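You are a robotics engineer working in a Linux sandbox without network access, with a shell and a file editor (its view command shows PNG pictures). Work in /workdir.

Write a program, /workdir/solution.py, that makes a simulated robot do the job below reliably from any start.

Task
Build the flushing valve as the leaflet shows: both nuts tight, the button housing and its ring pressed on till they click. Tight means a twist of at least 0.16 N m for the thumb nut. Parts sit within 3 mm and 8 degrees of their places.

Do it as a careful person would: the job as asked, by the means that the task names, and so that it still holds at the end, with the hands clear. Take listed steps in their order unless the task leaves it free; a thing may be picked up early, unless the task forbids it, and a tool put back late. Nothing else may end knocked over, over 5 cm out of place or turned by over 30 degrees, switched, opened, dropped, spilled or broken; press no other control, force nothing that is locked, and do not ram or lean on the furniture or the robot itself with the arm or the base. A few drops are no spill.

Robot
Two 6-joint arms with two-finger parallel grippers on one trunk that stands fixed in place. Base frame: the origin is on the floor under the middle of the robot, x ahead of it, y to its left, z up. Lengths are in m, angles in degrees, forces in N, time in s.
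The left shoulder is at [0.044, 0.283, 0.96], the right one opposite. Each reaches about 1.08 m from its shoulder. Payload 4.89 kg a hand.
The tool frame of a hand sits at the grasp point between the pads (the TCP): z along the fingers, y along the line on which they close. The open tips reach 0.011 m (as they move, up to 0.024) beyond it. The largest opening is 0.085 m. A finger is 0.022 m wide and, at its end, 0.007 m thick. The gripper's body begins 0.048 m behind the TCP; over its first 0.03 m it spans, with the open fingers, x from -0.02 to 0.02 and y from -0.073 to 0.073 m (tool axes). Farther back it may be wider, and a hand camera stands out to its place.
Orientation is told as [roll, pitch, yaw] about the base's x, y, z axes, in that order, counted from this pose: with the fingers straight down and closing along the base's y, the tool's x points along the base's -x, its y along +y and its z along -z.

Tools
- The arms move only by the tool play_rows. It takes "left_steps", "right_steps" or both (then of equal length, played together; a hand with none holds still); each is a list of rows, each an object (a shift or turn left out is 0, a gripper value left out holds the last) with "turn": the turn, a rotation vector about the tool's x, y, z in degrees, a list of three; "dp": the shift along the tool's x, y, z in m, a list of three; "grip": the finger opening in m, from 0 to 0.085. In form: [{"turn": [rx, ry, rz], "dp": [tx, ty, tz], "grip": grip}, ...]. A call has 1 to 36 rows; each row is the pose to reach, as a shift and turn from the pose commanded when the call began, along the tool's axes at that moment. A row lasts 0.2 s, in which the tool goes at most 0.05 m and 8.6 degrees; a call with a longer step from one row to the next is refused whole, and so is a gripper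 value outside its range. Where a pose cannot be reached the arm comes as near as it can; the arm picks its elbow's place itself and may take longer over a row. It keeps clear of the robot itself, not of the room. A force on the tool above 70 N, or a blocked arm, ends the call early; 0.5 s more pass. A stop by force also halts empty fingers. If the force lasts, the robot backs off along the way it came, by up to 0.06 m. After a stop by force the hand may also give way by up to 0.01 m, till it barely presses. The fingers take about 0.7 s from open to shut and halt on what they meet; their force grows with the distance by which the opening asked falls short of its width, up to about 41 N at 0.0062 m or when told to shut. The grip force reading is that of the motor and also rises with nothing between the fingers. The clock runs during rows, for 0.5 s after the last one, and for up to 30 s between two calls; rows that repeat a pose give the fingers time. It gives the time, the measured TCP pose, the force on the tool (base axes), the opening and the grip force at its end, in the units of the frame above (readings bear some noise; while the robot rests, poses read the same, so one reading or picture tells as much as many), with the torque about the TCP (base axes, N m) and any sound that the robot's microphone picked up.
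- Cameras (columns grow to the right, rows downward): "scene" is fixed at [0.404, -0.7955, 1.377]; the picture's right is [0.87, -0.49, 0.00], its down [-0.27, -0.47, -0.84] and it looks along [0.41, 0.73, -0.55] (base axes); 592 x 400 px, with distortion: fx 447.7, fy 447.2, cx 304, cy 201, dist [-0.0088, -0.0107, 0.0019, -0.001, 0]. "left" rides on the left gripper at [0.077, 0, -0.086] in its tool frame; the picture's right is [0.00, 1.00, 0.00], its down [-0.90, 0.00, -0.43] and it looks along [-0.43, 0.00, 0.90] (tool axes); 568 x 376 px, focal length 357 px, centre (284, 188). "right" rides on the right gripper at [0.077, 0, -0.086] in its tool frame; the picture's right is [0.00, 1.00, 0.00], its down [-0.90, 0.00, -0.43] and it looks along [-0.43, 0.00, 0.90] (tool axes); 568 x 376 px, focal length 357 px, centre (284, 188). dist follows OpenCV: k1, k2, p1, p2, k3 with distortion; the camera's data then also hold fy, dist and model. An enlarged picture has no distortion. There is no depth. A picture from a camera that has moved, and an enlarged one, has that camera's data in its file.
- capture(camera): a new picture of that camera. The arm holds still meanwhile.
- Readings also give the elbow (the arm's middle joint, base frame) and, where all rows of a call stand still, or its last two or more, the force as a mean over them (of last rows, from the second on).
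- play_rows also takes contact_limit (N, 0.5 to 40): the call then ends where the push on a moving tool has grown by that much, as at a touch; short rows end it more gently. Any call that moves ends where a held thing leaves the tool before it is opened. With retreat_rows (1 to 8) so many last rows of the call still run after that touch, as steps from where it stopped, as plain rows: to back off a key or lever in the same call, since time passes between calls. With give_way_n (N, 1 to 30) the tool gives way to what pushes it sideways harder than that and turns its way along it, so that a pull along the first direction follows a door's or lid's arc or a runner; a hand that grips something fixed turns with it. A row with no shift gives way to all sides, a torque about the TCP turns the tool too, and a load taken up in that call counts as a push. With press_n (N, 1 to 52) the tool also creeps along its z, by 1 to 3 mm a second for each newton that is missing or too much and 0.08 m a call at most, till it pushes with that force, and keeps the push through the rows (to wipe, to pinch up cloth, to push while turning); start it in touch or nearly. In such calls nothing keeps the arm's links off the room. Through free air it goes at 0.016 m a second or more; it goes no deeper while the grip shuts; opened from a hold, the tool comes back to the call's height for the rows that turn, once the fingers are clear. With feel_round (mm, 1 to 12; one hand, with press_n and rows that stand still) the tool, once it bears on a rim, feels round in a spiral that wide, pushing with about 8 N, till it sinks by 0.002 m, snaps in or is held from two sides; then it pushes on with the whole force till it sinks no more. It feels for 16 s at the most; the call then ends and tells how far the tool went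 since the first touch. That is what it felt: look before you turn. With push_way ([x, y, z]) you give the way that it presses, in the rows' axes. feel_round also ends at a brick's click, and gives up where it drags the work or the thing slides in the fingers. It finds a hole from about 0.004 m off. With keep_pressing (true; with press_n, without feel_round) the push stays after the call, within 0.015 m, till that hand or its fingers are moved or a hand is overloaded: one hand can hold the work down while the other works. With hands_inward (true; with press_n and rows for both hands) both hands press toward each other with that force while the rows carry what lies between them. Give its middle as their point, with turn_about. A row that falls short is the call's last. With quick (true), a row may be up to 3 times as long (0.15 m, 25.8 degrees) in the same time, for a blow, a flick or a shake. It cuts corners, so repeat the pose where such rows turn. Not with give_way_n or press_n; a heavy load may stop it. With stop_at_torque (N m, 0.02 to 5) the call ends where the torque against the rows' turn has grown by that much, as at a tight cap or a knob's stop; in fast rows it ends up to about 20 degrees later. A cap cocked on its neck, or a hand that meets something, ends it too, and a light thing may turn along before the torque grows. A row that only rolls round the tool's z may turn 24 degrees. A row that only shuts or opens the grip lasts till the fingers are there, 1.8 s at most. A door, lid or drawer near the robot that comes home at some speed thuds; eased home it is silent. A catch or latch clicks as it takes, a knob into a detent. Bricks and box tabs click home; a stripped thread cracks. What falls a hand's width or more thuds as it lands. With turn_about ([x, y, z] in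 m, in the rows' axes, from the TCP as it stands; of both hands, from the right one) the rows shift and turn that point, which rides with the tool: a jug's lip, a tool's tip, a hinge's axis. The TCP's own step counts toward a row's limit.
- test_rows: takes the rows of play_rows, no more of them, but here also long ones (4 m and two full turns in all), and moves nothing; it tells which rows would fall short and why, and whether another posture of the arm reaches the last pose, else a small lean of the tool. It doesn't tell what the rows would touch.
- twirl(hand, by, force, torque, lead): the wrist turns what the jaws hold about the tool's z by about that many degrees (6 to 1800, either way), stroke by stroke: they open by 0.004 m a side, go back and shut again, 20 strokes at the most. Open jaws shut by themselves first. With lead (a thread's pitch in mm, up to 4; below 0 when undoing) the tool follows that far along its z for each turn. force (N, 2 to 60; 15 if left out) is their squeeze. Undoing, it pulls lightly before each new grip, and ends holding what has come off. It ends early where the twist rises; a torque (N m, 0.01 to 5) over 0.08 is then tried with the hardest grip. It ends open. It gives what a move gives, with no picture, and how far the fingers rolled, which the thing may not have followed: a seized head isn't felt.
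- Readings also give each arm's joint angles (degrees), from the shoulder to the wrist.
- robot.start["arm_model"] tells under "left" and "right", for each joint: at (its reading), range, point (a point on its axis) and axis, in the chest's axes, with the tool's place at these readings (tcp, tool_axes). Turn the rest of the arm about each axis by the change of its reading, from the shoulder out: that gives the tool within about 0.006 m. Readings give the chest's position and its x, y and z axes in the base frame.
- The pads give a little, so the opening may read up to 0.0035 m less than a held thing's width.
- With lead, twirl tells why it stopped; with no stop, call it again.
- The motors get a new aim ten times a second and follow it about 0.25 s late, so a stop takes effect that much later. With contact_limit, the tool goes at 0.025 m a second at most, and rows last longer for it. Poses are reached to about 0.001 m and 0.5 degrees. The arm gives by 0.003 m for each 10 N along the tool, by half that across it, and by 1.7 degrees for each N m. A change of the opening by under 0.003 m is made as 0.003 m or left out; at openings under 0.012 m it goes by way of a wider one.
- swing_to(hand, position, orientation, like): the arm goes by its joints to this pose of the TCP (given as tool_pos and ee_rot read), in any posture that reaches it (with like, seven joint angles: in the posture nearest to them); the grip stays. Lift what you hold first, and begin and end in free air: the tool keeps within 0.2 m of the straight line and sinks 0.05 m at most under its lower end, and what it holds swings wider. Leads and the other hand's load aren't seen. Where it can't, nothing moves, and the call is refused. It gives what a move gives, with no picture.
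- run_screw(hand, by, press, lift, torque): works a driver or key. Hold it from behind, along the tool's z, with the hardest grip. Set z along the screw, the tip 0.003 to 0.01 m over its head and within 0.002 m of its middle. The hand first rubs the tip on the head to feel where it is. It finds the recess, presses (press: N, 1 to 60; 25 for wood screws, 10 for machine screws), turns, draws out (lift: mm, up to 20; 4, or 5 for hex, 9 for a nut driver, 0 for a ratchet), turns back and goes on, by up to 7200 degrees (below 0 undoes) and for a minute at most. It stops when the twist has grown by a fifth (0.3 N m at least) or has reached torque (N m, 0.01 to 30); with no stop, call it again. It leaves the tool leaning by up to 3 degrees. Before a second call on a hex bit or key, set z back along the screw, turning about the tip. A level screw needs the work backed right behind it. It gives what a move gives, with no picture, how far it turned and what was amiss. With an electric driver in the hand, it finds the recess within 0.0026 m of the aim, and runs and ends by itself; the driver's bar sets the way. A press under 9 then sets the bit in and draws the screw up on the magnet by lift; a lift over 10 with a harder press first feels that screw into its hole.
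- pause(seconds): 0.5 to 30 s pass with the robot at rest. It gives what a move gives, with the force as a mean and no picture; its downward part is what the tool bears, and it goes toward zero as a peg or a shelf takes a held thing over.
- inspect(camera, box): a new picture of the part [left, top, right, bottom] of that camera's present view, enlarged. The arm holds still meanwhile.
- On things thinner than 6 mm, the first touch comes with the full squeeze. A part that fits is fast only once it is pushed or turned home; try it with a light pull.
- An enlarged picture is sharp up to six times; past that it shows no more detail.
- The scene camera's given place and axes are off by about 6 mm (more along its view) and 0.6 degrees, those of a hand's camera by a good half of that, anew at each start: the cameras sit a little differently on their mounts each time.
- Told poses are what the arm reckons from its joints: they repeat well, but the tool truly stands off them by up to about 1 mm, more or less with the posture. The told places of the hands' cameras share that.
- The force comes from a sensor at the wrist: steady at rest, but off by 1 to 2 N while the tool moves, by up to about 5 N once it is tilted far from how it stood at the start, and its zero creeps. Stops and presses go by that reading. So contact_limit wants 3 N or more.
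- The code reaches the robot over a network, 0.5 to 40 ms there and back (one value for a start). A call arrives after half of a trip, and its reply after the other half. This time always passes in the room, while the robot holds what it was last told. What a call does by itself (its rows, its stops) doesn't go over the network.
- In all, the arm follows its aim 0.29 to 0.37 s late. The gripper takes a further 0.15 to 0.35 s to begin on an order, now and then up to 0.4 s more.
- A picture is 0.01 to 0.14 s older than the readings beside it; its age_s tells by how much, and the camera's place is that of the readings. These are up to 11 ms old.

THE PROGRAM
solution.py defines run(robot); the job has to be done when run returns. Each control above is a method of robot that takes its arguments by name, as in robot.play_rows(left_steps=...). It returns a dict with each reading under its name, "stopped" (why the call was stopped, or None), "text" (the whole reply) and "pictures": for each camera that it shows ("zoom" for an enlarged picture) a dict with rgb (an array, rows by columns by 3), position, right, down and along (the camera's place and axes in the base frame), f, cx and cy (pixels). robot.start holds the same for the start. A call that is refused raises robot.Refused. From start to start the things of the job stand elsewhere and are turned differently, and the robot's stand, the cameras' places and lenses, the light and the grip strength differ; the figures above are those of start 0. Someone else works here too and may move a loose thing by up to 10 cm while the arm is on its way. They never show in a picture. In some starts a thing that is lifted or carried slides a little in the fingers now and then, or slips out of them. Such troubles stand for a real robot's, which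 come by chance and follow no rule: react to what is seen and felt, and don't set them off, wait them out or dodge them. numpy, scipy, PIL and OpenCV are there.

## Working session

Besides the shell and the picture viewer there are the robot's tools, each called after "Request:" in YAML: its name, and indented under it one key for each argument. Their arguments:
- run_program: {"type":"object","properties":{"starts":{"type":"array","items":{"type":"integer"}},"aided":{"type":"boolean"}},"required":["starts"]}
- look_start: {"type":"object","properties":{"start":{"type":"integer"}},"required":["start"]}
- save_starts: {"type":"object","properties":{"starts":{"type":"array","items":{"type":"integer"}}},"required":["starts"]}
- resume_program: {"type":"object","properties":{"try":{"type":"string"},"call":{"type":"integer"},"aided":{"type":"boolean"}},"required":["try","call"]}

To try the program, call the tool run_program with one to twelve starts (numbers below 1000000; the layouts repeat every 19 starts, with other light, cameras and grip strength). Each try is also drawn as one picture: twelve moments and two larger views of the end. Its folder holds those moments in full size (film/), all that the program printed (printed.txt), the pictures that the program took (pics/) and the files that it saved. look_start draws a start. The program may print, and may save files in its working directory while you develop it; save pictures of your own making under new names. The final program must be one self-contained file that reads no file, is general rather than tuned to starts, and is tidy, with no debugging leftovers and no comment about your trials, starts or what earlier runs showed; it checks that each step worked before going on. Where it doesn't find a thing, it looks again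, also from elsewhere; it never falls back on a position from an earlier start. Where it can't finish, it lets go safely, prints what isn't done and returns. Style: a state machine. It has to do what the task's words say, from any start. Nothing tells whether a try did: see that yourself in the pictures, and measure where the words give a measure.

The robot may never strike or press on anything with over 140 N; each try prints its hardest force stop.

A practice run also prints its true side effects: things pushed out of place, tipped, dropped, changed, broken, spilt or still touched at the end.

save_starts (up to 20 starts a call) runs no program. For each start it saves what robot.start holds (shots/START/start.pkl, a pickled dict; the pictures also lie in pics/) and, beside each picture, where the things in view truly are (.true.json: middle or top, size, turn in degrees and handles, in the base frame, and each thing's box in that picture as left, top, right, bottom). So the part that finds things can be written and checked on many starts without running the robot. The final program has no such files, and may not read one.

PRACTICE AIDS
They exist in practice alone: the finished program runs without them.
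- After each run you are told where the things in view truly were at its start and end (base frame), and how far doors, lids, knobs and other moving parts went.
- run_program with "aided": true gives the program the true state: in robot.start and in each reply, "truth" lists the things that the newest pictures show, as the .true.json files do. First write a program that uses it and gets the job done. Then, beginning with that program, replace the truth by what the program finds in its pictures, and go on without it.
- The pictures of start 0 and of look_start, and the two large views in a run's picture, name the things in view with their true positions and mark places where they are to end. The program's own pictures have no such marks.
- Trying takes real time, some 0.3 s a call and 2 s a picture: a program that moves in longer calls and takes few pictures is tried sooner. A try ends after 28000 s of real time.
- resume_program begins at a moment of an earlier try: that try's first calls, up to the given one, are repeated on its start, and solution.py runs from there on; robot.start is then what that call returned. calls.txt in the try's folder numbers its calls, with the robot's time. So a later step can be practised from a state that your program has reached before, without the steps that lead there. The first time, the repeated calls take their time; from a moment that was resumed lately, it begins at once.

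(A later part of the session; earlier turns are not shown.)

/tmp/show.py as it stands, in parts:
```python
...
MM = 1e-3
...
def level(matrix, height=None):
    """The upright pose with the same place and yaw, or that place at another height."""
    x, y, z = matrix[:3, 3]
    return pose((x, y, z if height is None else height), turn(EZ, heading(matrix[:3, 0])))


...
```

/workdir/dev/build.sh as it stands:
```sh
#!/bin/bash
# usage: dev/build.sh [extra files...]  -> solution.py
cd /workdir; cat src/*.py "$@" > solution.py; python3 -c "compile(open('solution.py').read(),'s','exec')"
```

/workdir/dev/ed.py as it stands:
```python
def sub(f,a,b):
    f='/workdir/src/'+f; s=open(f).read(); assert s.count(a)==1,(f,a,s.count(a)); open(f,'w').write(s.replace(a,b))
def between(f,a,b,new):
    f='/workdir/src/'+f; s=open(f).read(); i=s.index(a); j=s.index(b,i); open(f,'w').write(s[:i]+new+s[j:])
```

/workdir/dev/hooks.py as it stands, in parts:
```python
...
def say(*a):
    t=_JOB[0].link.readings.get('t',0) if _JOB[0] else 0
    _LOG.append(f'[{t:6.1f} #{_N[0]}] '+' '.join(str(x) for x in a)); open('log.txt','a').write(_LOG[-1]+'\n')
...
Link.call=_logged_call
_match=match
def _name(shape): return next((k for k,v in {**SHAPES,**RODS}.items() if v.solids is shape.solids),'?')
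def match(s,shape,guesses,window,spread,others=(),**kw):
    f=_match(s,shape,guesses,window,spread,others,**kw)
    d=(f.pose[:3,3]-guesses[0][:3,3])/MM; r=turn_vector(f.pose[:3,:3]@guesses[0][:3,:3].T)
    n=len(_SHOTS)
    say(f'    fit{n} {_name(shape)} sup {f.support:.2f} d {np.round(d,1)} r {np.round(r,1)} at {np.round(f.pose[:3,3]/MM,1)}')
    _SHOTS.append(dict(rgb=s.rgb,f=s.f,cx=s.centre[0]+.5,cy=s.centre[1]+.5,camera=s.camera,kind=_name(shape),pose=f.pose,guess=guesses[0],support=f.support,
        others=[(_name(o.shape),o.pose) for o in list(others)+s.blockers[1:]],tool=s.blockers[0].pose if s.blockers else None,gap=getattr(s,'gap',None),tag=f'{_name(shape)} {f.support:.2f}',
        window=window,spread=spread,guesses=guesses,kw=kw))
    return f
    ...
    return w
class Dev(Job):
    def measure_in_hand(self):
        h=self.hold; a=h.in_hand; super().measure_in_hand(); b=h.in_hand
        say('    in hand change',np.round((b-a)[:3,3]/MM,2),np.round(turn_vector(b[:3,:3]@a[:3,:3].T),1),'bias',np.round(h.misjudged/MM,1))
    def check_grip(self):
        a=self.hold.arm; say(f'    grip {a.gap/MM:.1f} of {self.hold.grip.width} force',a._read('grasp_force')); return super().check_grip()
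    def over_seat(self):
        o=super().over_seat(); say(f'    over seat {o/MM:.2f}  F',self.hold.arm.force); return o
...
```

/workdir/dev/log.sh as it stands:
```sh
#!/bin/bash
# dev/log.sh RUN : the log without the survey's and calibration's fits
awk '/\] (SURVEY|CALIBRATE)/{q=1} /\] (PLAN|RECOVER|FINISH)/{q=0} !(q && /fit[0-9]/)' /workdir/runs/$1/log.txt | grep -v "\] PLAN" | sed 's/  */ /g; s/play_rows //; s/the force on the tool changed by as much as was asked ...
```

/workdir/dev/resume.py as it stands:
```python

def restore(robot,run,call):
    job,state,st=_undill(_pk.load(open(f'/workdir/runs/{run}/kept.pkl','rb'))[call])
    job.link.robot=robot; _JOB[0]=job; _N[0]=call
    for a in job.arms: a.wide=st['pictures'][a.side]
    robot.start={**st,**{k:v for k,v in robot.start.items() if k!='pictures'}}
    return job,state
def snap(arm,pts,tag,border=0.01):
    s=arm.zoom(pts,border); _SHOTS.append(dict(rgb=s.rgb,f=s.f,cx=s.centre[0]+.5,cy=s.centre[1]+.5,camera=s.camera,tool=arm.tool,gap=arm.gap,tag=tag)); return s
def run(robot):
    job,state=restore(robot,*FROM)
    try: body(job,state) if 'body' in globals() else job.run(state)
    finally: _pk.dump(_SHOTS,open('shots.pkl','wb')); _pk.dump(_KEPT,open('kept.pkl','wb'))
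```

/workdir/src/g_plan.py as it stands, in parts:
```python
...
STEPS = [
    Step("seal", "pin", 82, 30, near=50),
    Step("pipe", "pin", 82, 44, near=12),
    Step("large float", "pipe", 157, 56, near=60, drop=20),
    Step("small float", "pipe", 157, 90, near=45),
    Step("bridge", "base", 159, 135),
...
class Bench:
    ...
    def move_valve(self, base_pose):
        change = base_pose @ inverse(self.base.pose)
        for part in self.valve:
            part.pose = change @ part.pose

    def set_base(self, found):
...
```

Request:
resume_program:
  try: "017_start4"
  call: 137

```text
start 4: the program ran to its end; ended at 1519 s after 607 calls; force stops 0; side effects: none; picture: runs/018_start4/film.png
truly, at the start (base frame, m): flushing valve base middle [0.944, -0.124, 0.819], turned 152.0 degrees; valve seal middle [0.884, 0.117, 0.747], turned 175.0 degrees; overflow pipe middle [0.735, -0.193, 0.796], turned -109.0 degrees; large float middle [0.728, 0.181, 0.757], turned -172.0 degrees; small float middle [0.767, 0.049, 0.75], turned -45.0 degrees; valve bridge middle [0.912, -0.444, 0.745], turned 169.0 degrees; large button middle [0.905, -0.325, 0.752], turned -119.0 degrees; small button middle [0.96, -0.345, 0.752], turned -11.0 degrees; thumb nut middle [0.671, -0.09, 0.748], turned 152.0 degrees; thumb nut middle [0.742, -0.127, 0.748], turned -104.0 degrees; button housing middle [0.672, -0.372, 0.758], turned 119.0 degrees; button ring middle [0.819, -0.53, 0.747], turned 6.0 degrees
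truly, at the end (base frame, m): flushing valve base middle [0.771, -0.029, 0.819], turned 156.0 degrees; valve seal middle [0.771, -0.029, 0.777], turned -147.0 degrees; overflow pipe middle [0.77, -0.029, 0.84], turned -104.0 degrees; large float middle [0.77, -0.03, 0.813], turned 179.0 degrees; small float middle [0.77, -0.03, 0.84], turned -54.0 degrees; valve bridge middle [0.77, -0.029, 0.88], turned 156.0 degrees; large button middle [0.669, -0.28, 0.752], turned 179.0 degrees; small button middle [0.76, -0.025, 0.923], turned 151.0 degrees; thumb nut middle [0.811, -0.048, 0.893], turned 62.0 degrees; thumb nut middle [0.73, -0.01, 0.893], turned -142.0 degrees; button housing middle [0.77, -0.029, 0.903], turned 143.0 degrees; button ring middle [0.819, -0.53, 0.747], turned 6.0 degrees
pick: the housing is not where it was
aim: the housing is not seen clearly
plan: no hand gets at what is needed next
aim: the base is not where it was
plan: no hand gets at what is needed next
plan: no hand gets at what is needed next
plan: no hand gets at what is needed next
survey: play_rows was refused: row 1 steps farther than a row can; nothing moved
Not done: large button, ring
finish: play_rows was refused: row 1 steps farther than a row can; nothing moved
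```

```bash
cd /workdir && dev/log.sh 018_start4 190 | grep -v " grip " | cut -c1-175 | head -230
```

```text
[ 222.8 #137] PICK seal left
[ 228.0 #140] fit0 seal sup 0.97 d [-8.3 2. 0.5] r [ 0. 0.1 -0. ] at [884.8 117.1 740.5]
[ 230.3 #143] fit1 seal sup 0.98 d [ 0.6 -0.2 -0.4] r [ 0. 0.1 -0. ] at [885. 117. 741.]
[ 235.9 #148] AIM seal left
[ 240.7 #151] fit2 seal sup 0.74 d [-2. -0.9 1.7] r [-0.5 1. -0. ] at [808.6 -14.8 919.2]
[ 240.7 #151] fit3 seal sup 0.78 d [ 0. -0.3 3.2] r [-0.1 0.1 0. ] at [810.6 -14.2 916.7]
[ 240.7 #151] fit4 seal sup 0.58 d [0.4 0.7 0.5] r [-0.6 2. -0. ] at [810.9 -13.2 910. ]
[ 240.7 #151] fit5 seal sup 0.61 d [-1.7 -0.7 -0.4] r [ 0.1 -0.1 0. ] at [807.5 -15.1 917.2]
[ 240.7 #151] fit6 seal sup 0.69 d [-1.3 -0.6 0.2] r [-0.1 0.1 -0. ] at [807.9 -15. 913.8]
[ 240.7 #151] fit7 seal sup 0.57 d [-0.2 0.1 1.1] r [ 0.1 -0.1 0. ] at [809. -14.3 910.7]
[ 240.7 #151] fit8 seal sup 0.75 d [-3.2 -1.3 2.5] r [-1. 2.7 -0. ] at [808.7 -14.7 920.1]
[ 240.7 #151] fit9 seal sup 0.57 d [-0.9 -0.8 0.3] r [-0.7 1.9 -0. ] at [811. -14.2 914. ]
[ 240.7 #151] fit10 seal sup 0.55 d [ 1.9 -0.4 0.9] r [-0.2 0.5 0. ] at [813.8 -13.8 910.5]
[ 240.7 #151] fit11 seal sup 0.69 d [-1.9 -0.8 -1.3] r [ 0.1 -0.3 -0. ] at [805.9 -15.6 916.5]
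[ 240.7 #151] fit12 seal sup 0.62 d [-1. -0.5 0.3] r [-0. -0.1 -0. ] at [806.8 -15.4 914.1]
[ 240.7 #151] fit13 seal sup 0.63 d [-0.5 -0.1 -0.7] r [ 0.2 -0.4 -0. ] at [807.4 -14.9 909.1]
[ 240.7 #151] fit14 seal sup 0.57 d [-2.3 -1.3 1. ] r [-0.5 1.3 -0. ] at [811. -14.1 919. ]
[ 240.7 #151] fit15 seal sup 0.59 d [ 0.7 -1.4 0.5] r [-0.2 0.4 0. ] at [813.9 -14.2 914.5]
[ 240.7 #151] fit16 seal sup 0.54 d [ 3.2 -1.1 -0.2] r [ 0.3 -0.8 -0. ] at [816.4 -14. 909.9]
[ 240.7 #151] fit17 seal sup 0.53 d [-8.8 -0.1 -0.4] r [-0.4 0.7 0. ] at [797.6 -15.5 917.9]
[ 240.7 #151] fit18 seal sup 0.51 d [-7.5 0.3 -0.3] r [-0.6 1.6 0. ] at [798.9 -15.1 914.1]
[ 240.7 #151] fit19 seal sup 0.46 d [-5.3 0.5 -0.3] r [-0.5 1.4 0. ] at [801.1 -14.9 910. ]
[ 240.7 #151] fit20 seal sup 0.66 d [-2.4 -1.5 0.5] r [ 0.1 -0.3 0. ] at [812.2 -13.9 919.1]
[ 240.7 #151] fit21 seal sup 0.65 d [ 0.3 -2. 0.3] r [ 0. 0.1 -0. ] at [814.9 -14.3 915. ]
[ 240.7 #151] fit22 seal sup 0.49 d [0.3 2.5 0.5] r [ 0.1 -0.3 -0. ] at [815. -9.8 911.1]
[ 240.7 #151] in hand change [ 0.06 -0.31 0.79] [ 0.1 0.1 -0. ] bias [-0.3 0. 0.4]
[ 240.7 #152] fit23 base sup 0.87 d [-0.2 0. 0.4] r [-0. -0.1 -0. ] at [772.2 -27.8 741.9]
[ 240.7 #153] fit24 pin sup 0.93 d [-0.2 0. -0.1] r [-0. -0. 0.] at [772. -27.7 741.4]
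[ 240.7 #153] INSERT seal left
[ 251.2 #159] {'contact_limit': 5} stopped= TOUCH [] F [-0.2, -0.8, -0.7] T [0.09, -0.06, -0.03] z [0.7727, -0.0272, 0.8508] gap 0.0207
[ 251.2 #159] over seat 49.21 F [-0.2 -0.8 -0.7]
[ 251.2 #159] CHECK seal left
[ 257.0 #164] fit25 seal sup 0.97 d [ 0.6 0.3 -0.8] r [-0.1 0. -0. ] at [772.6 -27.5 770.7]
[ 257.0 #164] seated off [0.37 0.2 0. ]
[ 257.0 #164] -> CALIBRATE ('pipe', 'right', 0) None 0.1s
[ 257.0 #164] CALIBRATE pipe right
[ 308.5 #193] mount 9 [2.22 2.1 0.13] [ 0.4 0.18 -0.15] base [770.9 -27.6 740.5] [ 7.e-04 -3.e-04 1.e+00] miss 0.32
[ 308.5 #193] -> PICK ('pipe', 'right', 0) None 0.0s
[ 308.5 #193] PICK pipe right
[ 314.1 #196] fit35 pipe sup 0.91 d [-2.5 2.1 0.3] r [0. 0.1 0. ] at [ 733.7 -192.9 740.3]
[ 317.4 #199] fit36 pipe sup 0.93 d [0.5 0.1 0.4] r [0. 0.1 0. ] at [ 734.2 -192.8 740.9]
[ 323.0 #204] AIM pipe right
[ 328.2 #207] fit37 pipe sup 0.89 d [-0.2 -0.2 -0.2] r [0.2 0.3 0. ] at [801.5 -17. 918.1]
[ 328.2 #207] in hand change [ 0.27 -0.09 0.17] [-0.3 0.2 0. ] bias [ 0.2 0. -0.4]
[ 328.2 #208] fit38 base sup 0.85 d [-0.3 -0.2 0.8] r [0. 0. 0.1] at [770.6 -27.8 741.3]
[ 328.2 #209] fit39 pin sup 0.95 d [-0.1 0. -0. ] r [ 0. -0. 0.] at [770.6 -27.7 740.5]
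[ 328.2 #209] INSERT pipe right
[ 340.9 #215] over seat 0.03 F [ 0.5 -0.2 3.6]
[ 340.9 #215] CHECK pipe right
[ 346.4 #220] fit40 pipe sup 0.91 d [-0.1 -0.4 -0.1] r [-0. 0.2 0. ] at [770.5 -28.2 784.5]
[ 346.4 #220] seated off [-0.13 -0.45 0. ]
[ 346.4 #220] -> PICK ('large float', 'left', 0) None 0.1s
[ 346.4 #220] PICK large float left
[ 357.1 #225] fit41 large float sup 0.83 d [-6.7 0.4 0.7] r [-0. 0. -0.] at [728.8 181.3 740.7]
[ 359.7 #228] fit42 large float sup 0.90 d [ 0.5 -0. -0.5] r [0. 0.1 0. ] at [729. 181.4 741. ]
[ 365.9 #233] AIM large float left
[ 371.1 #236] fit43 large float sup 0.96 d [ 0.1 -0.5 -0.5] r [-0.1 -0. -0. ] at [803.3 -41.1 917. ]
[ 371.1 #236] in hand change [-0.29 -0.4 0.5 ] [ 0.1 -0. 0. ] bias [-0.4 0. 0.5]
[ 371.1 #237] fit44 base sup 0.82 d [1.4 0.3 1.2] r [-0. 0. -0.1] at [772.1 -27.5 741.7]
[ 371.1 #238] fit45 pipe sup 0.93 d [ 0. 0.1 -0.6] r [-0. 0. 0.] at [772. -27.9 784.8]
[ 371.1 #238] INSERT large float left
[ 384.2 #245] over seat 19.39 F [-0.3 0.2 0.2]
[ 384.2 #245] CHECK large float left
[ 390.0 #250] fit46 large float sup 0.94 d [ 0.3 -0.4 -0.8] r [0.1 0.2 0. ] at [772.1 -28.2 796.6]
[ 390.0 #250] seated off [-0.01 -0.32 0. ]
[ 390.0 #250] -> PICK ('small float', 'left', 0) None 0.1s
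[ 390.0 #250] PICK small float left
[ 393.9 #253] fit47 small float sup 0.86 d [ 0.5 -0.3 -0.6] r [-0. -0.1 0. ] at [795.6 109.4 740.9]
[ 396.5 #256] fit48 small float sup 0.94 d [ 0. -0. -0.6] r [-0. 0.1 -0. ] at [795.3 109.5 740.9]
[ 402.8 #261] AIM small float left
[ 407.6 #264] fit49 small float sup 0.95 d [ 0.1 -0.1 -0.1] r [-0. 0. -0.] at [804.5 -41.9 918.1]
[ 407.6 #264] in hand change [-0.17 -0.07 0.12] [0. 0. 0.] bias [-0.5 0. 0.6]
[ 407.6 #265] fit50 base sup 0.85 d [ 0. -0.1 0. ] r [-0.1 0. 0.1] at [772.2 -27.6 741.5]
[ 407.6 #266] fit51 pipe sup 0.91 d [-0. 0.2 -0.6] r [0. 0. 0.] at [772. -27.8 784.9]
[ 407.6 #266] INSERT small float left
[ 419.5 #273] over seat -0.16 F [-0.4 0.9 4. ]
[ 419.5 #273] CHECK small float left
[ 425.5 #278] fit52 small float sup 0.96 d [-0.2 -0.5 -0.7] r [0. 0.1 0. ] at [771.6 -28.3 830.8]
[ 425.5 #278] seated off [-0.47 -0.43 0. ]
[ 425.5 #278] -> PICK ('bridge', 'right', 0) None 0.0s
[ 425.5 #278] PICK bridge right
[ 436.9 #283] fit53 bridge sup 0.90 d [-2.1 4. 0.6] r [0. 0.1 0.3] at [ 911.3 -443.5 740.6]
[ 439.4 #286] fit54 bridge sup 0.98 d [ 0.1 -0.1 -0. ] r [ 0. 0.1 -0. ] at [ 911.5 -443.6 740.5]
[ 445.7 #291] AIM bridge right
[ 453.1 #295] fit55 bridge sup 0.93 d [ 0.4 -0. -0.3] r [ 0. -0.1 -0.1] at [ 758.8 -104. 918. ]
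[ 453.1 #295] in hand change [-0.36 0.17 0.29] [-0.1 -0.1 0.1] bias [-0. -0. 0.]
[ 453.1 #296] fit56 base sup 0.91 d [-1.3 0.7 -0.5] r [ 0.3 -0. -0.1] at [770.9 -26.9 740.9]
[ 453.1 #296] INSERT bridge right
[ 460.4 #300] over seat -0.03 F [-0.3 -0.1 3.3]
[ 460.4 #300] CHECK bridge right
[ 465.8 #305] fit57 bridge sup 0.94 d [ 0.3 0.1 -0.2] r [ 0. 0. -0.] at [771.4 -26.7 875.4]
[ 465.8 #305] seated off [0.26 0.1 0. ]
[ 465.8 #305] -> PICK ('nut', 'right', 0) None 1.1s
[ 465.8 #305] PICK nut right
[ 472.1 #308] fit58 nut sup 0.96 d [-6.7 0.5 0.6] r [-0. 0. 0.] at [ 741.9 -126.8 740.6]
[ 474.4 #311] fit59 nut sup 0.98 d [0.2 0.2 0.2] r [0. 0. 0.] at [ 742.1 -126.6 740.8]
[ 480.6 #316] AIM nut right
[ 485.4 #319] fit60 nut sup 1.00 d [ 0.1 -0.1 -0.3] r [ 0. 0.1 -0. ] at [755.2 -6.2 918. ]
[ 485.4 #319] in hand change [-0.12 -0.14 0.31] [-0. 0.1 0. ] bias [ 0.2 0. -0.2]
[ 485.4 #320] fit61 base sup 0.89 d [ 0. -1.2 0.4] r [-0.1 -0. 0.1] at [771.1 -28. 740.9]
[ 485.4 #321] fit62 stud sup 1.00 d [ 0.2 0.2 -0.1] r [0. 0. 0.] at [730.4 -9.1 740.4]
[ 485.4 #321] INSERT nut right
[ 491.1 #325] {'contact_limit': 5} stopped= TOUCH [] F [0.0, 1.2, 0.4] T [-0.1, -0.04, 0.01] z [0.7302, -0.0087, 0.9262] gap 0.0239
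[ 491.1 #325] over seat 7.11 F [0. 1.2 0.4]
[ 491.1 #325] TIGHTEN nut right
[ 556.2 #326] twirl {'hand': 'right', 'by': 1800, 'force': 15, 'torque': 0.22, 'lead': 1.25} stopped= None [] F [0.9, 0.5, 0.8] T [-0.07, 0.12, 0.0] z [0.7296, -0.0092, 0.923]
[ 621.5 #327] twirl {'hand': 'right', 'by': 1800, 'force': 15, 'torque': 0.22, 'lead': 1.25} stopped= None [] F [0.4, -0.7, 0.3] T [0.09, 0.07, 0.01] z [0.7298, -0.009, 0.9195
[ 657.1 #328] twirl {'hand': 'right', 'by': 1800, 'force': 15, 'torque': 0.22, 'lead': 1.25} stopped= the twist at the wrist rose to the torque asked for [] F [0.6, -0.3, 0.4]
[ 657.1 #328] CHECK nut right
[ 662.4 #333] fit63 nut sup 0.99 d [-0.6 -0. -0.2] r [-0. 0. 0.] at [729.7 -9.1 885.7]
[ 662.4 #333] seated off [-0.65 -0.09 0. ]
[ 662.4 #333] -> PICK ('nut', 'right', 0) None 0.7s
[ 662.4 #333] PICK nut right
[ 667.7 #336] fit64 nut sup 0.98 d [-7.2 0.5 0.4] r [-0. -0. 0.] at [670.1 -89.3 740.4]
[ 670.0 #339] fit65 nut sup 1.00 d [0.2 0.4 0.1] r [-0. 0. -0.] at [670.3 -89.1 740.6]
[ 675.3 #344] AIM nut right
[ 682.1 #348] fit66 nut sup 1.00 d [-0.1 0. -0.5] r [ 0. -0.1 -0. ] at [835.9 -44.2 920.1]
[ 682.1 #348] in hand change [0.11 0.02 0.54] [-0. -0.1 -0. ] bias [ 0.1 0. -0.1]
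[ 682.1 #349] fit67 base sup 0.92 d [-0.8 0.6 -0.1] r [0.1 0. 0.4] at [770.3 -27.4 740.4]
[ 682.1 #350] fit68 stud sup 0.98 d [ 0. -0.2 -0. ] r [-0. 0. -0.] at [811.5 -46.1 740.5]
[ 682.1 #350] INSERT nut right
[ 689.7 #356] {'contact_limit': 5} stopped= TOUCH [] F [0.0, 0.1, 1.3] T [-0.06, -0.02, -0.01] z [0.8123, -0.0464, 0.926] gap 0.0248
[ 689.7 #356] over seat 6.68 F [0. 0.1 1.3]
[ 689.7 #356] TIGHTEN nut right
[ 755.5 #357] twirl {'hand': 'right', 'by': 1800, 'force': 15, 'torque': 0.22, 'lead': 1.25} stopped= None [] F [0.6, 0.2, 0.4] T [-0.05, 0.08, 0.01] z [0.8118, -0.0465, 0.922
[ 819.7 #358] twirl {'hand': 'right', 'by': 1800, 'force': 15, 'torque': 0.22, 'lead': 1.25} stopped= None [] F [0.7, -0.8, 0.1] T [0.09, 0.1, 0.01] z [0.8123, -0.0466, 0.9207
[ 855.7 #359] twirl {'hand': 'right', 'by': 1800, 'force': 15, 'torque': 0.22, 'lead': 1.25} stopped= the twist at the wrist rose to the torque asked for [] F [0.6, -0.4, 0.5]
[ 855.7 #359] CHECK nut right
[ 860.8 #364] fit69 nut sup 1.00 d [ 0.5 -0.4 -0.6] r [0. 0. 0.] at [812. -46.5 885.5]
[ 860.8 #364] seated off [ 0.33 -0.61 0. ]
[ 860.8 #364] -> PICK ('housing', 'right', 0) None 0.1s
[ 860.8 #364] PICK housing right
[ 865.8 #367] fit70 housing sup 0.17 d [21.2 15.9 0.5] r [-0. -0. 0.] at [ 693.4 -358.7 740.5]
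[ 865.8 #367] SETBACK the housing is not where it was
[ 865.8 #367] RECOVER housing right
[ 870.0 #369] SURVEY 
[ 916.1 #406] -> PICK ('housing', 'right', 0) None 0.1s
[ 916.1 #406] PICK housing right
[ 922.0 #409] fit83 housing sup 0.86 d [ 0.6 -0.4 0.1] r [ 0. 0.2 -0. ] at [ 694. -313.3 740.7]
[ 924.5 #412] fit84 housing sup 0.88 d [-0.3 0.2 0.2] r [ 0. 0.2 -0. ] at [ 693.8 -313.2 740.7]
[ 930.8 #417] AIM housing right
[ 937.4 #421] fit85 housing sup 0.83 d [ 0.3 -0.2 0.2] r [-0.1 0.4 0. ] at [804.8 -15.1 921.8]
[ 937.4 #421] fit86 housing sup 0.83 d [ 0.3 -0.2 4.2] r [-0.1 0.3 -0. ] at [804.8 -15.1 921.8]
[ 937.4 #421] fit87 housing sup 0.44 d [3.7 1. 3.1] r [ 0.2 -0.5 0. ] at [808.2 -13.9 916.7]
[ 937.4 #421] fit88 housing sup 0.30 d [ 8.3 -0.1 0.9] r [-0.2 0.4 0. ] at [812.7 -14.9 910.5]
[ 937.4 #421] fit89 housing sup 0.53 d [ 3.5 0.9 -0.9] r [ 0.8 -2.4 -0. ] at [804.5 -15.2 921. ]
[ 937.4 #421] fit90 housing sup 0.42 d [3.6 1.5 0.9] r [ 0.1 -0.8 0. ] at [804.6 -14.7 918.8]
[ 937.4 #421] fit91 housing sup 0.30 d [6.3 0.3 1.7] r [-0.1 -0. 0. ] at [807.3 -15.9 915.6]
[ 937.4 #421] fit92 housing sup 0.43 d [4.3 1.1 0.1] r [ 0.1 -0.4 0. ] at [805.3 -15.1 910. ]
[ 937.4 #421] fit93 housing sup 0.52 d [-1.2 -0.8 -0.3] r [-0.7 2.2 -0. ] at [806.8 -14.3 921.5]
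[ 937.4 #421] fit94 housing sup 0.47 d [0.6 0.3 1.7] r [-0.7 1.8 0. ] at [808.5 -13.2 919.6]
[ 937.4 #421] fit95 housing sup 0.47 d [4.7 1.1 1.7] r [-0.9 2.2 -0. ] at [812.6 -12.4 915.5]
[ 937.4 #421] fit96 housing sup 0.33 d [7.1 1.4 1.6] r [-0.8 2.1 -0. ] at [815.1 -12.2 911.4]
[ 937.4 #421] fit97 housing sup 0.34 d [ 4.2 2.2 -0.3] r [ 0.9 -2. -0. ] at [801.9 -15.3 922.4]
[ 937.4 #421] fit98 housing sup 0.37 d [6.1 1.7 0.8] r [ 0.3 -1.3 0. ] at [803.7 -15.8 919.5]
[ 937.4 #421] fit99 housing sup 0.40 d [-0.1 -0.5 -1. ] r [ 0.2 -0.3 -0. ] at [797.5 -17.9 913.7]
[ 937.4 #421] fit100 housing sup 0.37 d [1.3 0.2 0.1] r [-0. -0. 0.] at [798.9 -17.3 910.8]
[ 937.4 #421] fit101 housing sup 0.40 d [-1.6 -1. -0.8] r [-0.8 2.3 -0. ] at [809.7 -13.2 921.7]
[ 937.4 #421] fit102 housing sup 0.41 d [7.7 2.5 1.6] r [ 0.7 -1.7 0. ] at [819.1 -9.7 920.1]
[ 937.4 #421] fit103 housing sup 0.35 d [2.5 0.5 1.9] r [-1.6 4. -0. ] at [813.9 -11.8 916.4]
[ 937.4 #421] fit104 housing sup 0.27 d [9.1 2.7 0.4] r [-0.5 1.1 0. ] at [820.4 -9.5 910.9]
[ 937.4 #421] fit105 housing sup 0.27 d [ 8.2 -2.6 0.4] r [-0.2 0. 0. ] at [802.1 -21.5 924.6]
[ 937.4 #421] fit106 housing sup 0.27 d [10.9 0.3 -0.3] r [ 0.3 -0.6 0. ] at [804.9 -18.6 919.9]
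[ 937.4 #421] fit107 housing sup 0.30 d [-2.3 -1.1 -0.2] r [ 0.1 0.2 -0. ] at [791.6 -20. 916. ]
[ 937.4 #421] fit108 housing sup 0.33 d [-0.5 -0.9 0.4] r [ 0. 0.1 -0. ] at [793.5 -19.8 912.6]
[ 937.4 #421] fit109 housing sup 0.42 d [6.6 2.4 0.5] r [-0.1 0.3 -0. ] at [821.6 -8.5 924.5]
[ 937.4 #421] fit110 housing sup 0.38 d [9.6 3. 1.7] r [ 0.7 -1.8 0. ] at [824.6 -7.8 921.6]
[ 937.4 #421] fit111 housing sup 0.31 d [10.4 3.1 1.4] r [ 1.1 -3. 0. ] at [825.4 -7.7 917.3]
[ 937.4 #421] fit112 housing sup 0.32 d [8.9 1.1 0.3] r [-0.7 1.9 0. ] at [823.9 -9.7 912.3]
[ 937.4 #421] in hand change [-0.23 -0.34 -0.18] [-0. 0.4 0. ] bias [ 0.1 0. -0.2]
[ 937.4 #422] fit113 base sup 0.92 d [ 0.1 -0.9 -0.7] r [-0. 0. 0.1] at [770.8 -28.3 739.8]
[ 937.4 #423] fit114 pipe sup 0.99 d [-0.1 0.1 -0.7] r [-0. 0. -0.] at [770.4 -28.6 784.1]
[ 937.4 #423] INSERT housing right
[ 945.8 #429] over seat -0.75 F [2.3 0.6 0.2]
[ 945.8 #429] PRESS housing right
[ 948.9 #430] {'press_n': 20} stopped= None [] F [1.5, -0.4, 19.9] T [0.05, 0.29, 0.01] z [0.7703, -0.0288, 0.9297] gap 0.0483
[ 960.5 #438] {'press_n': 50} stopped= None ['heard=snap'] F [-5.7, -4.1, 49.5] T [-0.07, 0.49, 0.01] z [0.7701, -0.0291, 0.9343] gap 0.0
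[ 962.0 #439] CHECK housing right
[ 967.1 #444] fit115 housing sup 0.59 d [-0.7 -0.3 -0.9] r [-0.1 0. -0. ] at [769.5 -29. 886.9]
[ 967.1 #444] seated off [-1.09 -0.42 0. ]
[ 967.1 #444] -> PICK ('small button', 'right', 0) None 0.0s
[ 967.1 #444] PICK small button right
[ 972.6 #447] fit116 small button sup 1.00 d [ 1.1 0.4 -1. ] r [-0.1 -0.1 -0.1] at [ 947.6 -342. 739.5]
[ 975.1 #450] fit117 small button sup 0.98 d [ 0.5 1. -0.9] r [-0. -0.1 -0.2] at [ 948. -341.5 739.6]
[ 980.7 #455] AIM small button right
[ 990.8 #459] fit118 small button sup 0.98 d [ 0. -0. -0.] r [ 0. -0.2 -0.7] at [756.4 -58.7 940.1]
[ 990.8 #459] in hand change [-0.03 0.03 0.04] [-0.2 0.1 0.7] bias [-0.6 -0. 0.9]
[ 990.8 #460] fit119 base sup 0.82 d [-0.6 -0.3 -1. ] r [ 0.1 0.1 -0.3] at [770.1 -28.6 739.5]
[ 990.8 #461] fit120 housing sup 0.92 d [ 1.3 0.4 -4.3] r [ 0. -0. 0.] at [769.9 -29. 884.7]
[ 990.8 #461] INSERT small button right
[ 998.9 #467] {'contact_limit': 5} stopped= TOUCH [] F [1.0, -2.1, 1.0] T [0.17, 0.15, 0.01] z [0.7581, -0.024, 0.957] gap 0.0156
[ 998.9 #467] over seat 2.91 F [ 1. -2.1 1. ]
[ 998.9 #467] CHECK small button right
[1004.0 #472] fit121 small button sup 0.94 d [ 1.3 -1.5 -4.4] r [ 0. -0. -3.1] at [771. -29.1 912.6]
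[1004.0 #472] seated off [2.15 0.55 0. ]
[1004.0 #472] -> PICK ('large button', 'right', 0) None 0.0s
[1004.0 #472] PICK large button right
[1012.9 #476] fit122 large button sup 1.00 d [ 1.2 0.3 -1. ] r [ 0. -0. 0.4] at [ 900.6 -331.2 739.5]
[1015.4 #479] fit123 large button sup 1.00 d [ 0.2 0.4 -0.5] r [-0.1 0. -0.1] at [ 900.6 -331.2 740. ]
[1021.5 #484] AIM large button right
[1028.5 #488] fit124 large button sup 1.00 d [ 0. -0.2 -0.2] r [-0.2 -0.4 -0.1] at [799.7 -42.7 959.3]
[1028.5 #488] in hand change [-0.13 -0.19 0.15] [-0. -0.4 0.1] bias [-0.4 -0. 0.5]
[1028.5 #489] fit125 base sup 0.57 d [ 0.2 -0.6 -1.7] r [0. 0.1 1. ] at [770.3 -29.2 738.9]
[1028.5 #490] fit126 housing sup 0.48 d [1.3 0.9 0. ] r [-0. -0. 0.] at [769.8 -29.1 891.4]
[1028.5 #490] SETBACK the housing is not seen clearly
[1028.5 #490] RECOVER large button right
[1030.5 #491] SURVEY 
[1075.4 #522] -> SET_DOWN ('large button', 'right', 1) [ 0.66 -0.145] 0.0s
[1075.4 #522] SET_DOWN large button right
[1080.3 #525] fit129 large button sup 1.00 d [0. 0. 0.1] r [ 0. -0.4 0.1] at [ 660.5 -146. 780.2]
[1080.3 #525] in hand change [-0.01 0. -0.07] [-0. -0.4 -0.1] bias [-0.4 -0. 0.5]
[1084.4 #526] {'contact_limit': 4} stopped= TOUCH [] F [0.3, -0.8, 1.9] T [0.12, 0.0, 0.02] z [0.6678, -0.1458, 0.7762] gap 0.04
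[1088.0 #530] fit130 large button sup 1.00 d [-0.9 -0.4 -1.4] r [ 0. -0.1 0. ] at [ 660.1 -146.1 739.3]
[1088.0 #530] SETBACK no hand gets at what is needed next
[1088.0 #530] RECOVER 
[1088.0 #530] SURVEY 
[1161.5 #561] -> PICK ('large button', 'right', 0) None 0.0s
[1161.5 #561] PICK large button right
[1165.6 #564] fit134 large button sup 1.00 d [ 0.2 -0. -2. ] r [ 0. -0.1 -0.5] at [ 660.1 -146. 739.5]
[1168.0 #567] fit135 large button sup 1.00 d [ 0.7 -0.1 -0.8] r [ 0. -0.2 0.2] at [ 660.3 -146.1 739.7]
[1174.3 #572] AIM large button right
[1179.8 #575] fit136 large button sup 1.00 d [ 0.1 -0.2 0.3] r [-0.1 -0.4 -0.2] at [804.3 -44.3 987.6]
[1179.8 #575] in hand change [-0.21 -0.15 -0.27] [-0. -0.4 0.2] bias [-0.6 -0. 0.8]
[1179.8 #576] fit137 base sup 0.32 d [-3.3 8. 0.7] r [-0.2 -0. 0.1] at [767.7 -21.4 742.2]
[1179.8 #576] SETBACK the base is not where it was
[1179.8 #576] RECOVER large button right
[1181.3 #577] SURVEY 
[1287.6 #648] -> SET_DOWN ('large button', 'right', 0) [ 0.66 -0.28] 0.0s
[1287.6 #648] SET_DOWN large button right
[1292.3 #651] fit144 large button sup 1.00 d [0.1 0. 0. ] r [ 0. -0.2 0.2] at [ 660.9 -279.9 780.4]
```

```bash
cd /workdir && cat > /tmp/e.py <<'E'
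from ed import *
sub('g_plan.py','''        for part in self.valve:
            part.pose = change @ part.pose
''','''        for part in self.valve:
            part.pose = level(change @ part.pose)
''')
s=open('/workdir/dev/hooks.py').read()
s=s.replace('''    n=len(_SHOTS)
    say(''','''    if _QUIET:
        if f.support<=_QUIET[0]: return f
        if _QUIET[0]>=0: _SHOTS.pop()
        _QUIET[0]=f.support
    n=len(_SHOTS)
    (say if not _QUIET else lambda m: _QUIET.__setitem__(slice(1,None),[m]))(''')
s=s.replace("_match=match\n","_match=match\n_QUIET=[]\n")
s=s.replace("a=h.in_hand; super().measure_in_hand(); b=h.in_hand","a=h.in_hand; _quiet(super().measure_in_hand); b=h.in_hand")
s=s.replace("class Dev(Job):",'''def _quiet(fn,*a):
    _QUIET[:]=[-1]
    try: return fn(*a)
    finally:
        if len(_QUIET)>1: say(_QUIET[1])
        _QUIET.clear()
class Dev(Job):''')
open('/workdir/dev/hooks.py','w').write(s)
E
PYTHONPATH=dev python3 /tmp/e.py && cat > /tmp/x.py <<'E'
FROM=('018_start4',406)
def body(job,state):
    b=job.bench; b.base.pose=level(b.base.pose,0.7405)
    for p,s in zip(b.fitted,STEPS): p.pose=level(p.pose,0.7405+s.z*MM)
    job.SETBACKS_PER_STEP=1; job.setbacks.clear()
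    job.run(state)
E
dev/build.sh dev/truth.py dev/hooks.py dev/resume.py /tmp/x.py; grep -c . runs/018_start4/calls.txt; sed -n '404,408p' runs/018_start4/calls.txt | cut -c1-100
```

```text
742
404 916.1 s pause
405 916.1 s capture
406 916.6 s inspect
407 921.0 s play_rows
408 922.0 s pause
```

Request:
resume_program:
  try: "018_start4"
  call: 406

```text
start 4: the program ran to its end; ended at 1077 s after 118 calls; force stops 0; side effects: none; picture: runs/019_start4/film.png
truly, at the start (base frame, m): flushing valve base middle [0.944, -0.124, 0.819], turned 152.0 degrees; valve seal middle [0.884, 0.117, 0.747], turned 175.0 degrees; overflow pipe middle [0.735, -0.193, 0.796], turned -109.0 degrees; large float middle [0.728, 0.181, 0.757], turned -172.0 degrees; small float middle [0.767, 0.049, 0.75], turned -45.0 degrees; valve bridge middle [0.912, -0.444, 0.745], turned 169.0 degrees; large button middle [0.905, -0.325, 0.752], turned -119.0 degrees; small button middle [0.96, -0.345, 0.752], turned -11.0 degrees; thumb nut middle [0.671, -0.09, 0.748], turned 152.0 degrees; thumb nut middle [0.742, -0.127, 0.748], turned -104.0 degrees; button housing middle [0.672, -0.372, 0.758], turned 119.0 degrees; button ring middle [0.819, -0.53, 0.747], turned 6.0 degrees
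truly, at the end (base frame, m): flushing valve base middle [0.771, -0.028, 0.819], turned 155.0 degrees; valve seal middle [0.772, -0.028, 0.777], turned -147.0 degrees; overflow pipe middle [0.771, -0.029, 0.84], turned -104.0 degrees; large float middle [0.771, -0.029, 0.813], turned 179.0 degrees; small float middle [0.771, -0.029, 0.84], turned -54.0 degrees; valve bridge middle [0.771, -0.028, 0.88], turned 156.0 degrees; large button middle [0.778, -0.032, 0.923], turned 155.0 degrees; small button middle [0.76, -0.023, 0.923], turned 156.0 degrees; thumb nut middle [0.812, -0.047, 0.893], turned 62.0 degrees; thumb nut middle [0.73, -0.009, 0.893], turned -142.0 degrees; button housing middle [0.771, -0.028, 0.903], turned 141.0 degrees; button ring middle [0.771, -0.028, 0.919], turned 11.0 degrees
```

```bash
cd /workdir && dev/log.sh 019_start4 190 | grep -v " grip " | cut -c1-175
```

```text
[ 916.1 #406] PICK housing right
[ 921.0 #409] fit0 housing sup 0.84 d [ 0.3 -0.4 0. ] r [0. 0.2 0. ] at [ 693.7 -313.3 740.6]
[ 923.5 #412] fit1 housing sup 0.91 d [-0.1 0.2 0.3] r [0. 0.3 0. ] at [ 693.7 -313.1 740.9]
[ 929.8 #417] AIM housing right
[ 936.4 #421] fit2 housing sup 0.86 d [ 0.1 -0.2 -0.1] r [-0.1 0.5 0. ] at [804.7 -14.7 920.4]
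[ 936.4 #421] in hand change [-0.04 -0.26 0.14] [-0.1 0.5 -0. ] bias [ 0.3 0. -0.3]
[ 936.4 #422] fit3 base sup 0.90 d [-0.1 -0.6 0.4] r [-0. -0. 0.] at [770.6 -28. 740.9]
[ 936.4 #423] fit4 pipe sup 0.96 d [-0.1 0.1 0.1] r [-0. -0. -0.] at [770.4 -28.3 784.6]
[ 936.4 #423] INSERT housing right
[ 944.4 #429] {'contact_limit': 5} stopped= TOUCH [] F [0.9, -1.4, 1.2] T [0.2, 0.15, 0.01] z [0.7699, -0.0288, 0.9305] gap 0.0483
[ 944.4 #429] over seat 1.57 F [ 0.9 -1.4 1.2]
[ 944.4 #429] PRESS housing right
[ 947.5 #430] {'press_n': 20} stopped= None ['heard=snap'] F [0.5, -0.8, 20.5] T [0.16, 0.19, 0.0] z [0.7702, -0.0285, 0.9287] gap 0.0483
[ 947.5 #430] CHECK housing right
[ 952.9 #435] fit5 housing sup 0.92 d [ 0.1 -0. 0. ] r [-0.1 0.3 0. ] at [770.5 -28.4 885.5]
[ 952.9 #435] seated off [ 0.1 -0.03 0. ]
[ 952.9 #435] -> PICK ('small button', 'right', 0) None 0.0s
[ 952.9 #435] PICK small button right
[ 958.6 #438] fit6 small button sup 1.00 d [ 1.4 0.3 -0.7] r [-0. -0. 0.] at [ 947.9 -342.1 739.8]
[ 961.0 #441] fit7 small button sup 0.99 d [-0.4 0.5 -0.1] r [-0. -0.1 0. ] at [ 947.5 -341.9 740.4]
[ 966.5 #446] AIM small button right
[ 976.6 #450] fit8 small button sup 0.98 d [-0.7 -0.1 -0.9] r [-0. 0.1 -0.2] at [757.1 -57.6 938.3]
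[ 976.6 #450] in hand change [-0.37 -0.6 0.92] [ 0.1 -0.1 0.2] bias [-0.1 -0. 0.1]
[ 976.6 #451] fit9 base sup 0.93 d [0.5 0.2 0.7] r [-0. -0.1 -0.2] at [771.2 -27.8 741.2]
[ 976.6 #452] fit10 housing sup 0.91 d [-0.3 -0. -0.1] r [ 0. -0. -0.] at [770.7 -28.2 885.4]
[ 976.6 #452] INSERT small button right
[ 984.5 #458] over seat -0.72 F [ 1. -1.1 3.3]
[ 984.5 #458] CHECK small button right
[ 990.0 #463] fit11 small button sup 1.00 d [-0.2 -0.5 -1.4] r [ 0.1 0.1 -0.1] at [770.1 -28.5 910.1]
[ 990.0 #463] seated off [0.06 0.19 0. ]
[ 990.0 #463] -> PICK ('large button', 'right', 0) None 0.0s
[ 990.0 #463] PICK large button right
[ 998.9 #467] fit12 large button sup 1.00 d [ 1. 0.2 -1. ] r [-0. 0. 0.3] at [ 900.4 -331.4 739.5]
[1001.4 #470] fit13 large button sup 1.00 d [ 0.5 0.7 -0.4] r [-0. 0. -0.1] at [ 900.6 -331.1 740.1]
[1007.6 #475] AIM large button right
[1014.6 #479] fit14 large button sup 1.00 d [ 0.1 -0.1 -0.1] r [-0.2 -0.4 0.2] at [801.2 -41.3 952.6]
[1014.6 #479] in hand change [-0.15 -0.08 0.12] [-0. -0.5 -0.2] bias [-0.3 -0. 0.4]
[1014.6 #480] fit15 base sup 0.86 d [-0.2 0.2 0.1] r [ 0.1 -0. 0.1] at [770.9 -27.7 740.7]
[1014.6 #481] fit16 housing sup 0.96 d [-0.1 -0.1 -0.1] r [0. 0. 0.] at [770.6 -28.2 885.4]
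[1014.6 #481] INSERT large button right
[1023.0 #486] {'contact_limit': 5} stopped= TOUCH [] F [0.7, -1.0, 1.9] T [0.14, 0.08, 0.02] z [0.7777, -0.0313, 0.9468] gap 0.04
[1023.0 #486] over seat 0.06 F [ 0.7 -1. 1.9]
[1023.0 #486] CHECK large button right
[1028.2 #491] fit17 large button sup 0.99 d [-0.3 0.1 -0.7] r [-0. 0. -0.1] at [770.5 -28.2 910.9]
[1028.2 #491] seated off [-0.58 0.23 0. ]
[1028.2 #491] -> PICK ('ring', 'right', 0) None 0.1s
[1028.2 #491] PICK ring right
[1034.5 #494] fit18 ring sup 0.92 d [0.4 0. 0.3] r [0. 0. 0.] at [ 818.5 -529.6 740.8]
[1037.0 #497] fit19 ring sup 0.96 d [-0. 0.1 0.5] r [0. 0.1 0. ] at [ 818.7 -529.6 741. ]
[1043.2 #502] AIM ring right
[1052.0 #506] fit20 ring sup 0.96 d [ 0. -0.7 -0.2] r [ 0.1 0.2 -0. ] at [809. -35.3 952.6]
[1052.0 #506] in hand change [-0.13 -0.64 0.19] [-0. 0.2 0. ] bias [ 0.4 0. -0.5]
[1052.0 #507] fit21 base sup 0.87 d [-0.7 -0. -0.2] r [-0. -0.2 0.1] at [770.2 -27.7 740.3]
[1052.0 #508] fit22 housing sup 0.89 d [ 0.5 -0.1 0.3] r [0. 0. 0.] at [770.5 -28.2 885.9]
[1052.0 #508] INSERT ring right
[1060.6 #514] {'contact_limit': 5} stopped= TOUCH [] F [0.9, -1.3, 1.8] T [0.16, 0.11, 0.03] z [0.771, -0.0281, 0.9354] gap 0.0559
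[1060.6 #514] over seat 2.52 F [ 0.9 -1.3 1.8]
[1060.6 #514] PRESS ring right
[1063.7 #515] {'press_n': 20} stopped= None ['heard=snap'] F [-0.3, -4.5, 21.0] T [0.03, 0.27, 0.04] z [0.771, -0.0282, 0.934] gap 0.0559
[1063.7 #515] CHECK ring right
[1069.7 #520] fit23 ring sup 0.91 d [0.1 0.2 1.6] r [ 0. -0. 0.] at [770.7 -27.9 912.1]
[1069.7 #520] seated off [0.89 0.06 0. ]
[1069.7 #520] -> FINISH ('ring', 'right', 0) None 0.0s
[1069.7 #520] FINISH ring right
```

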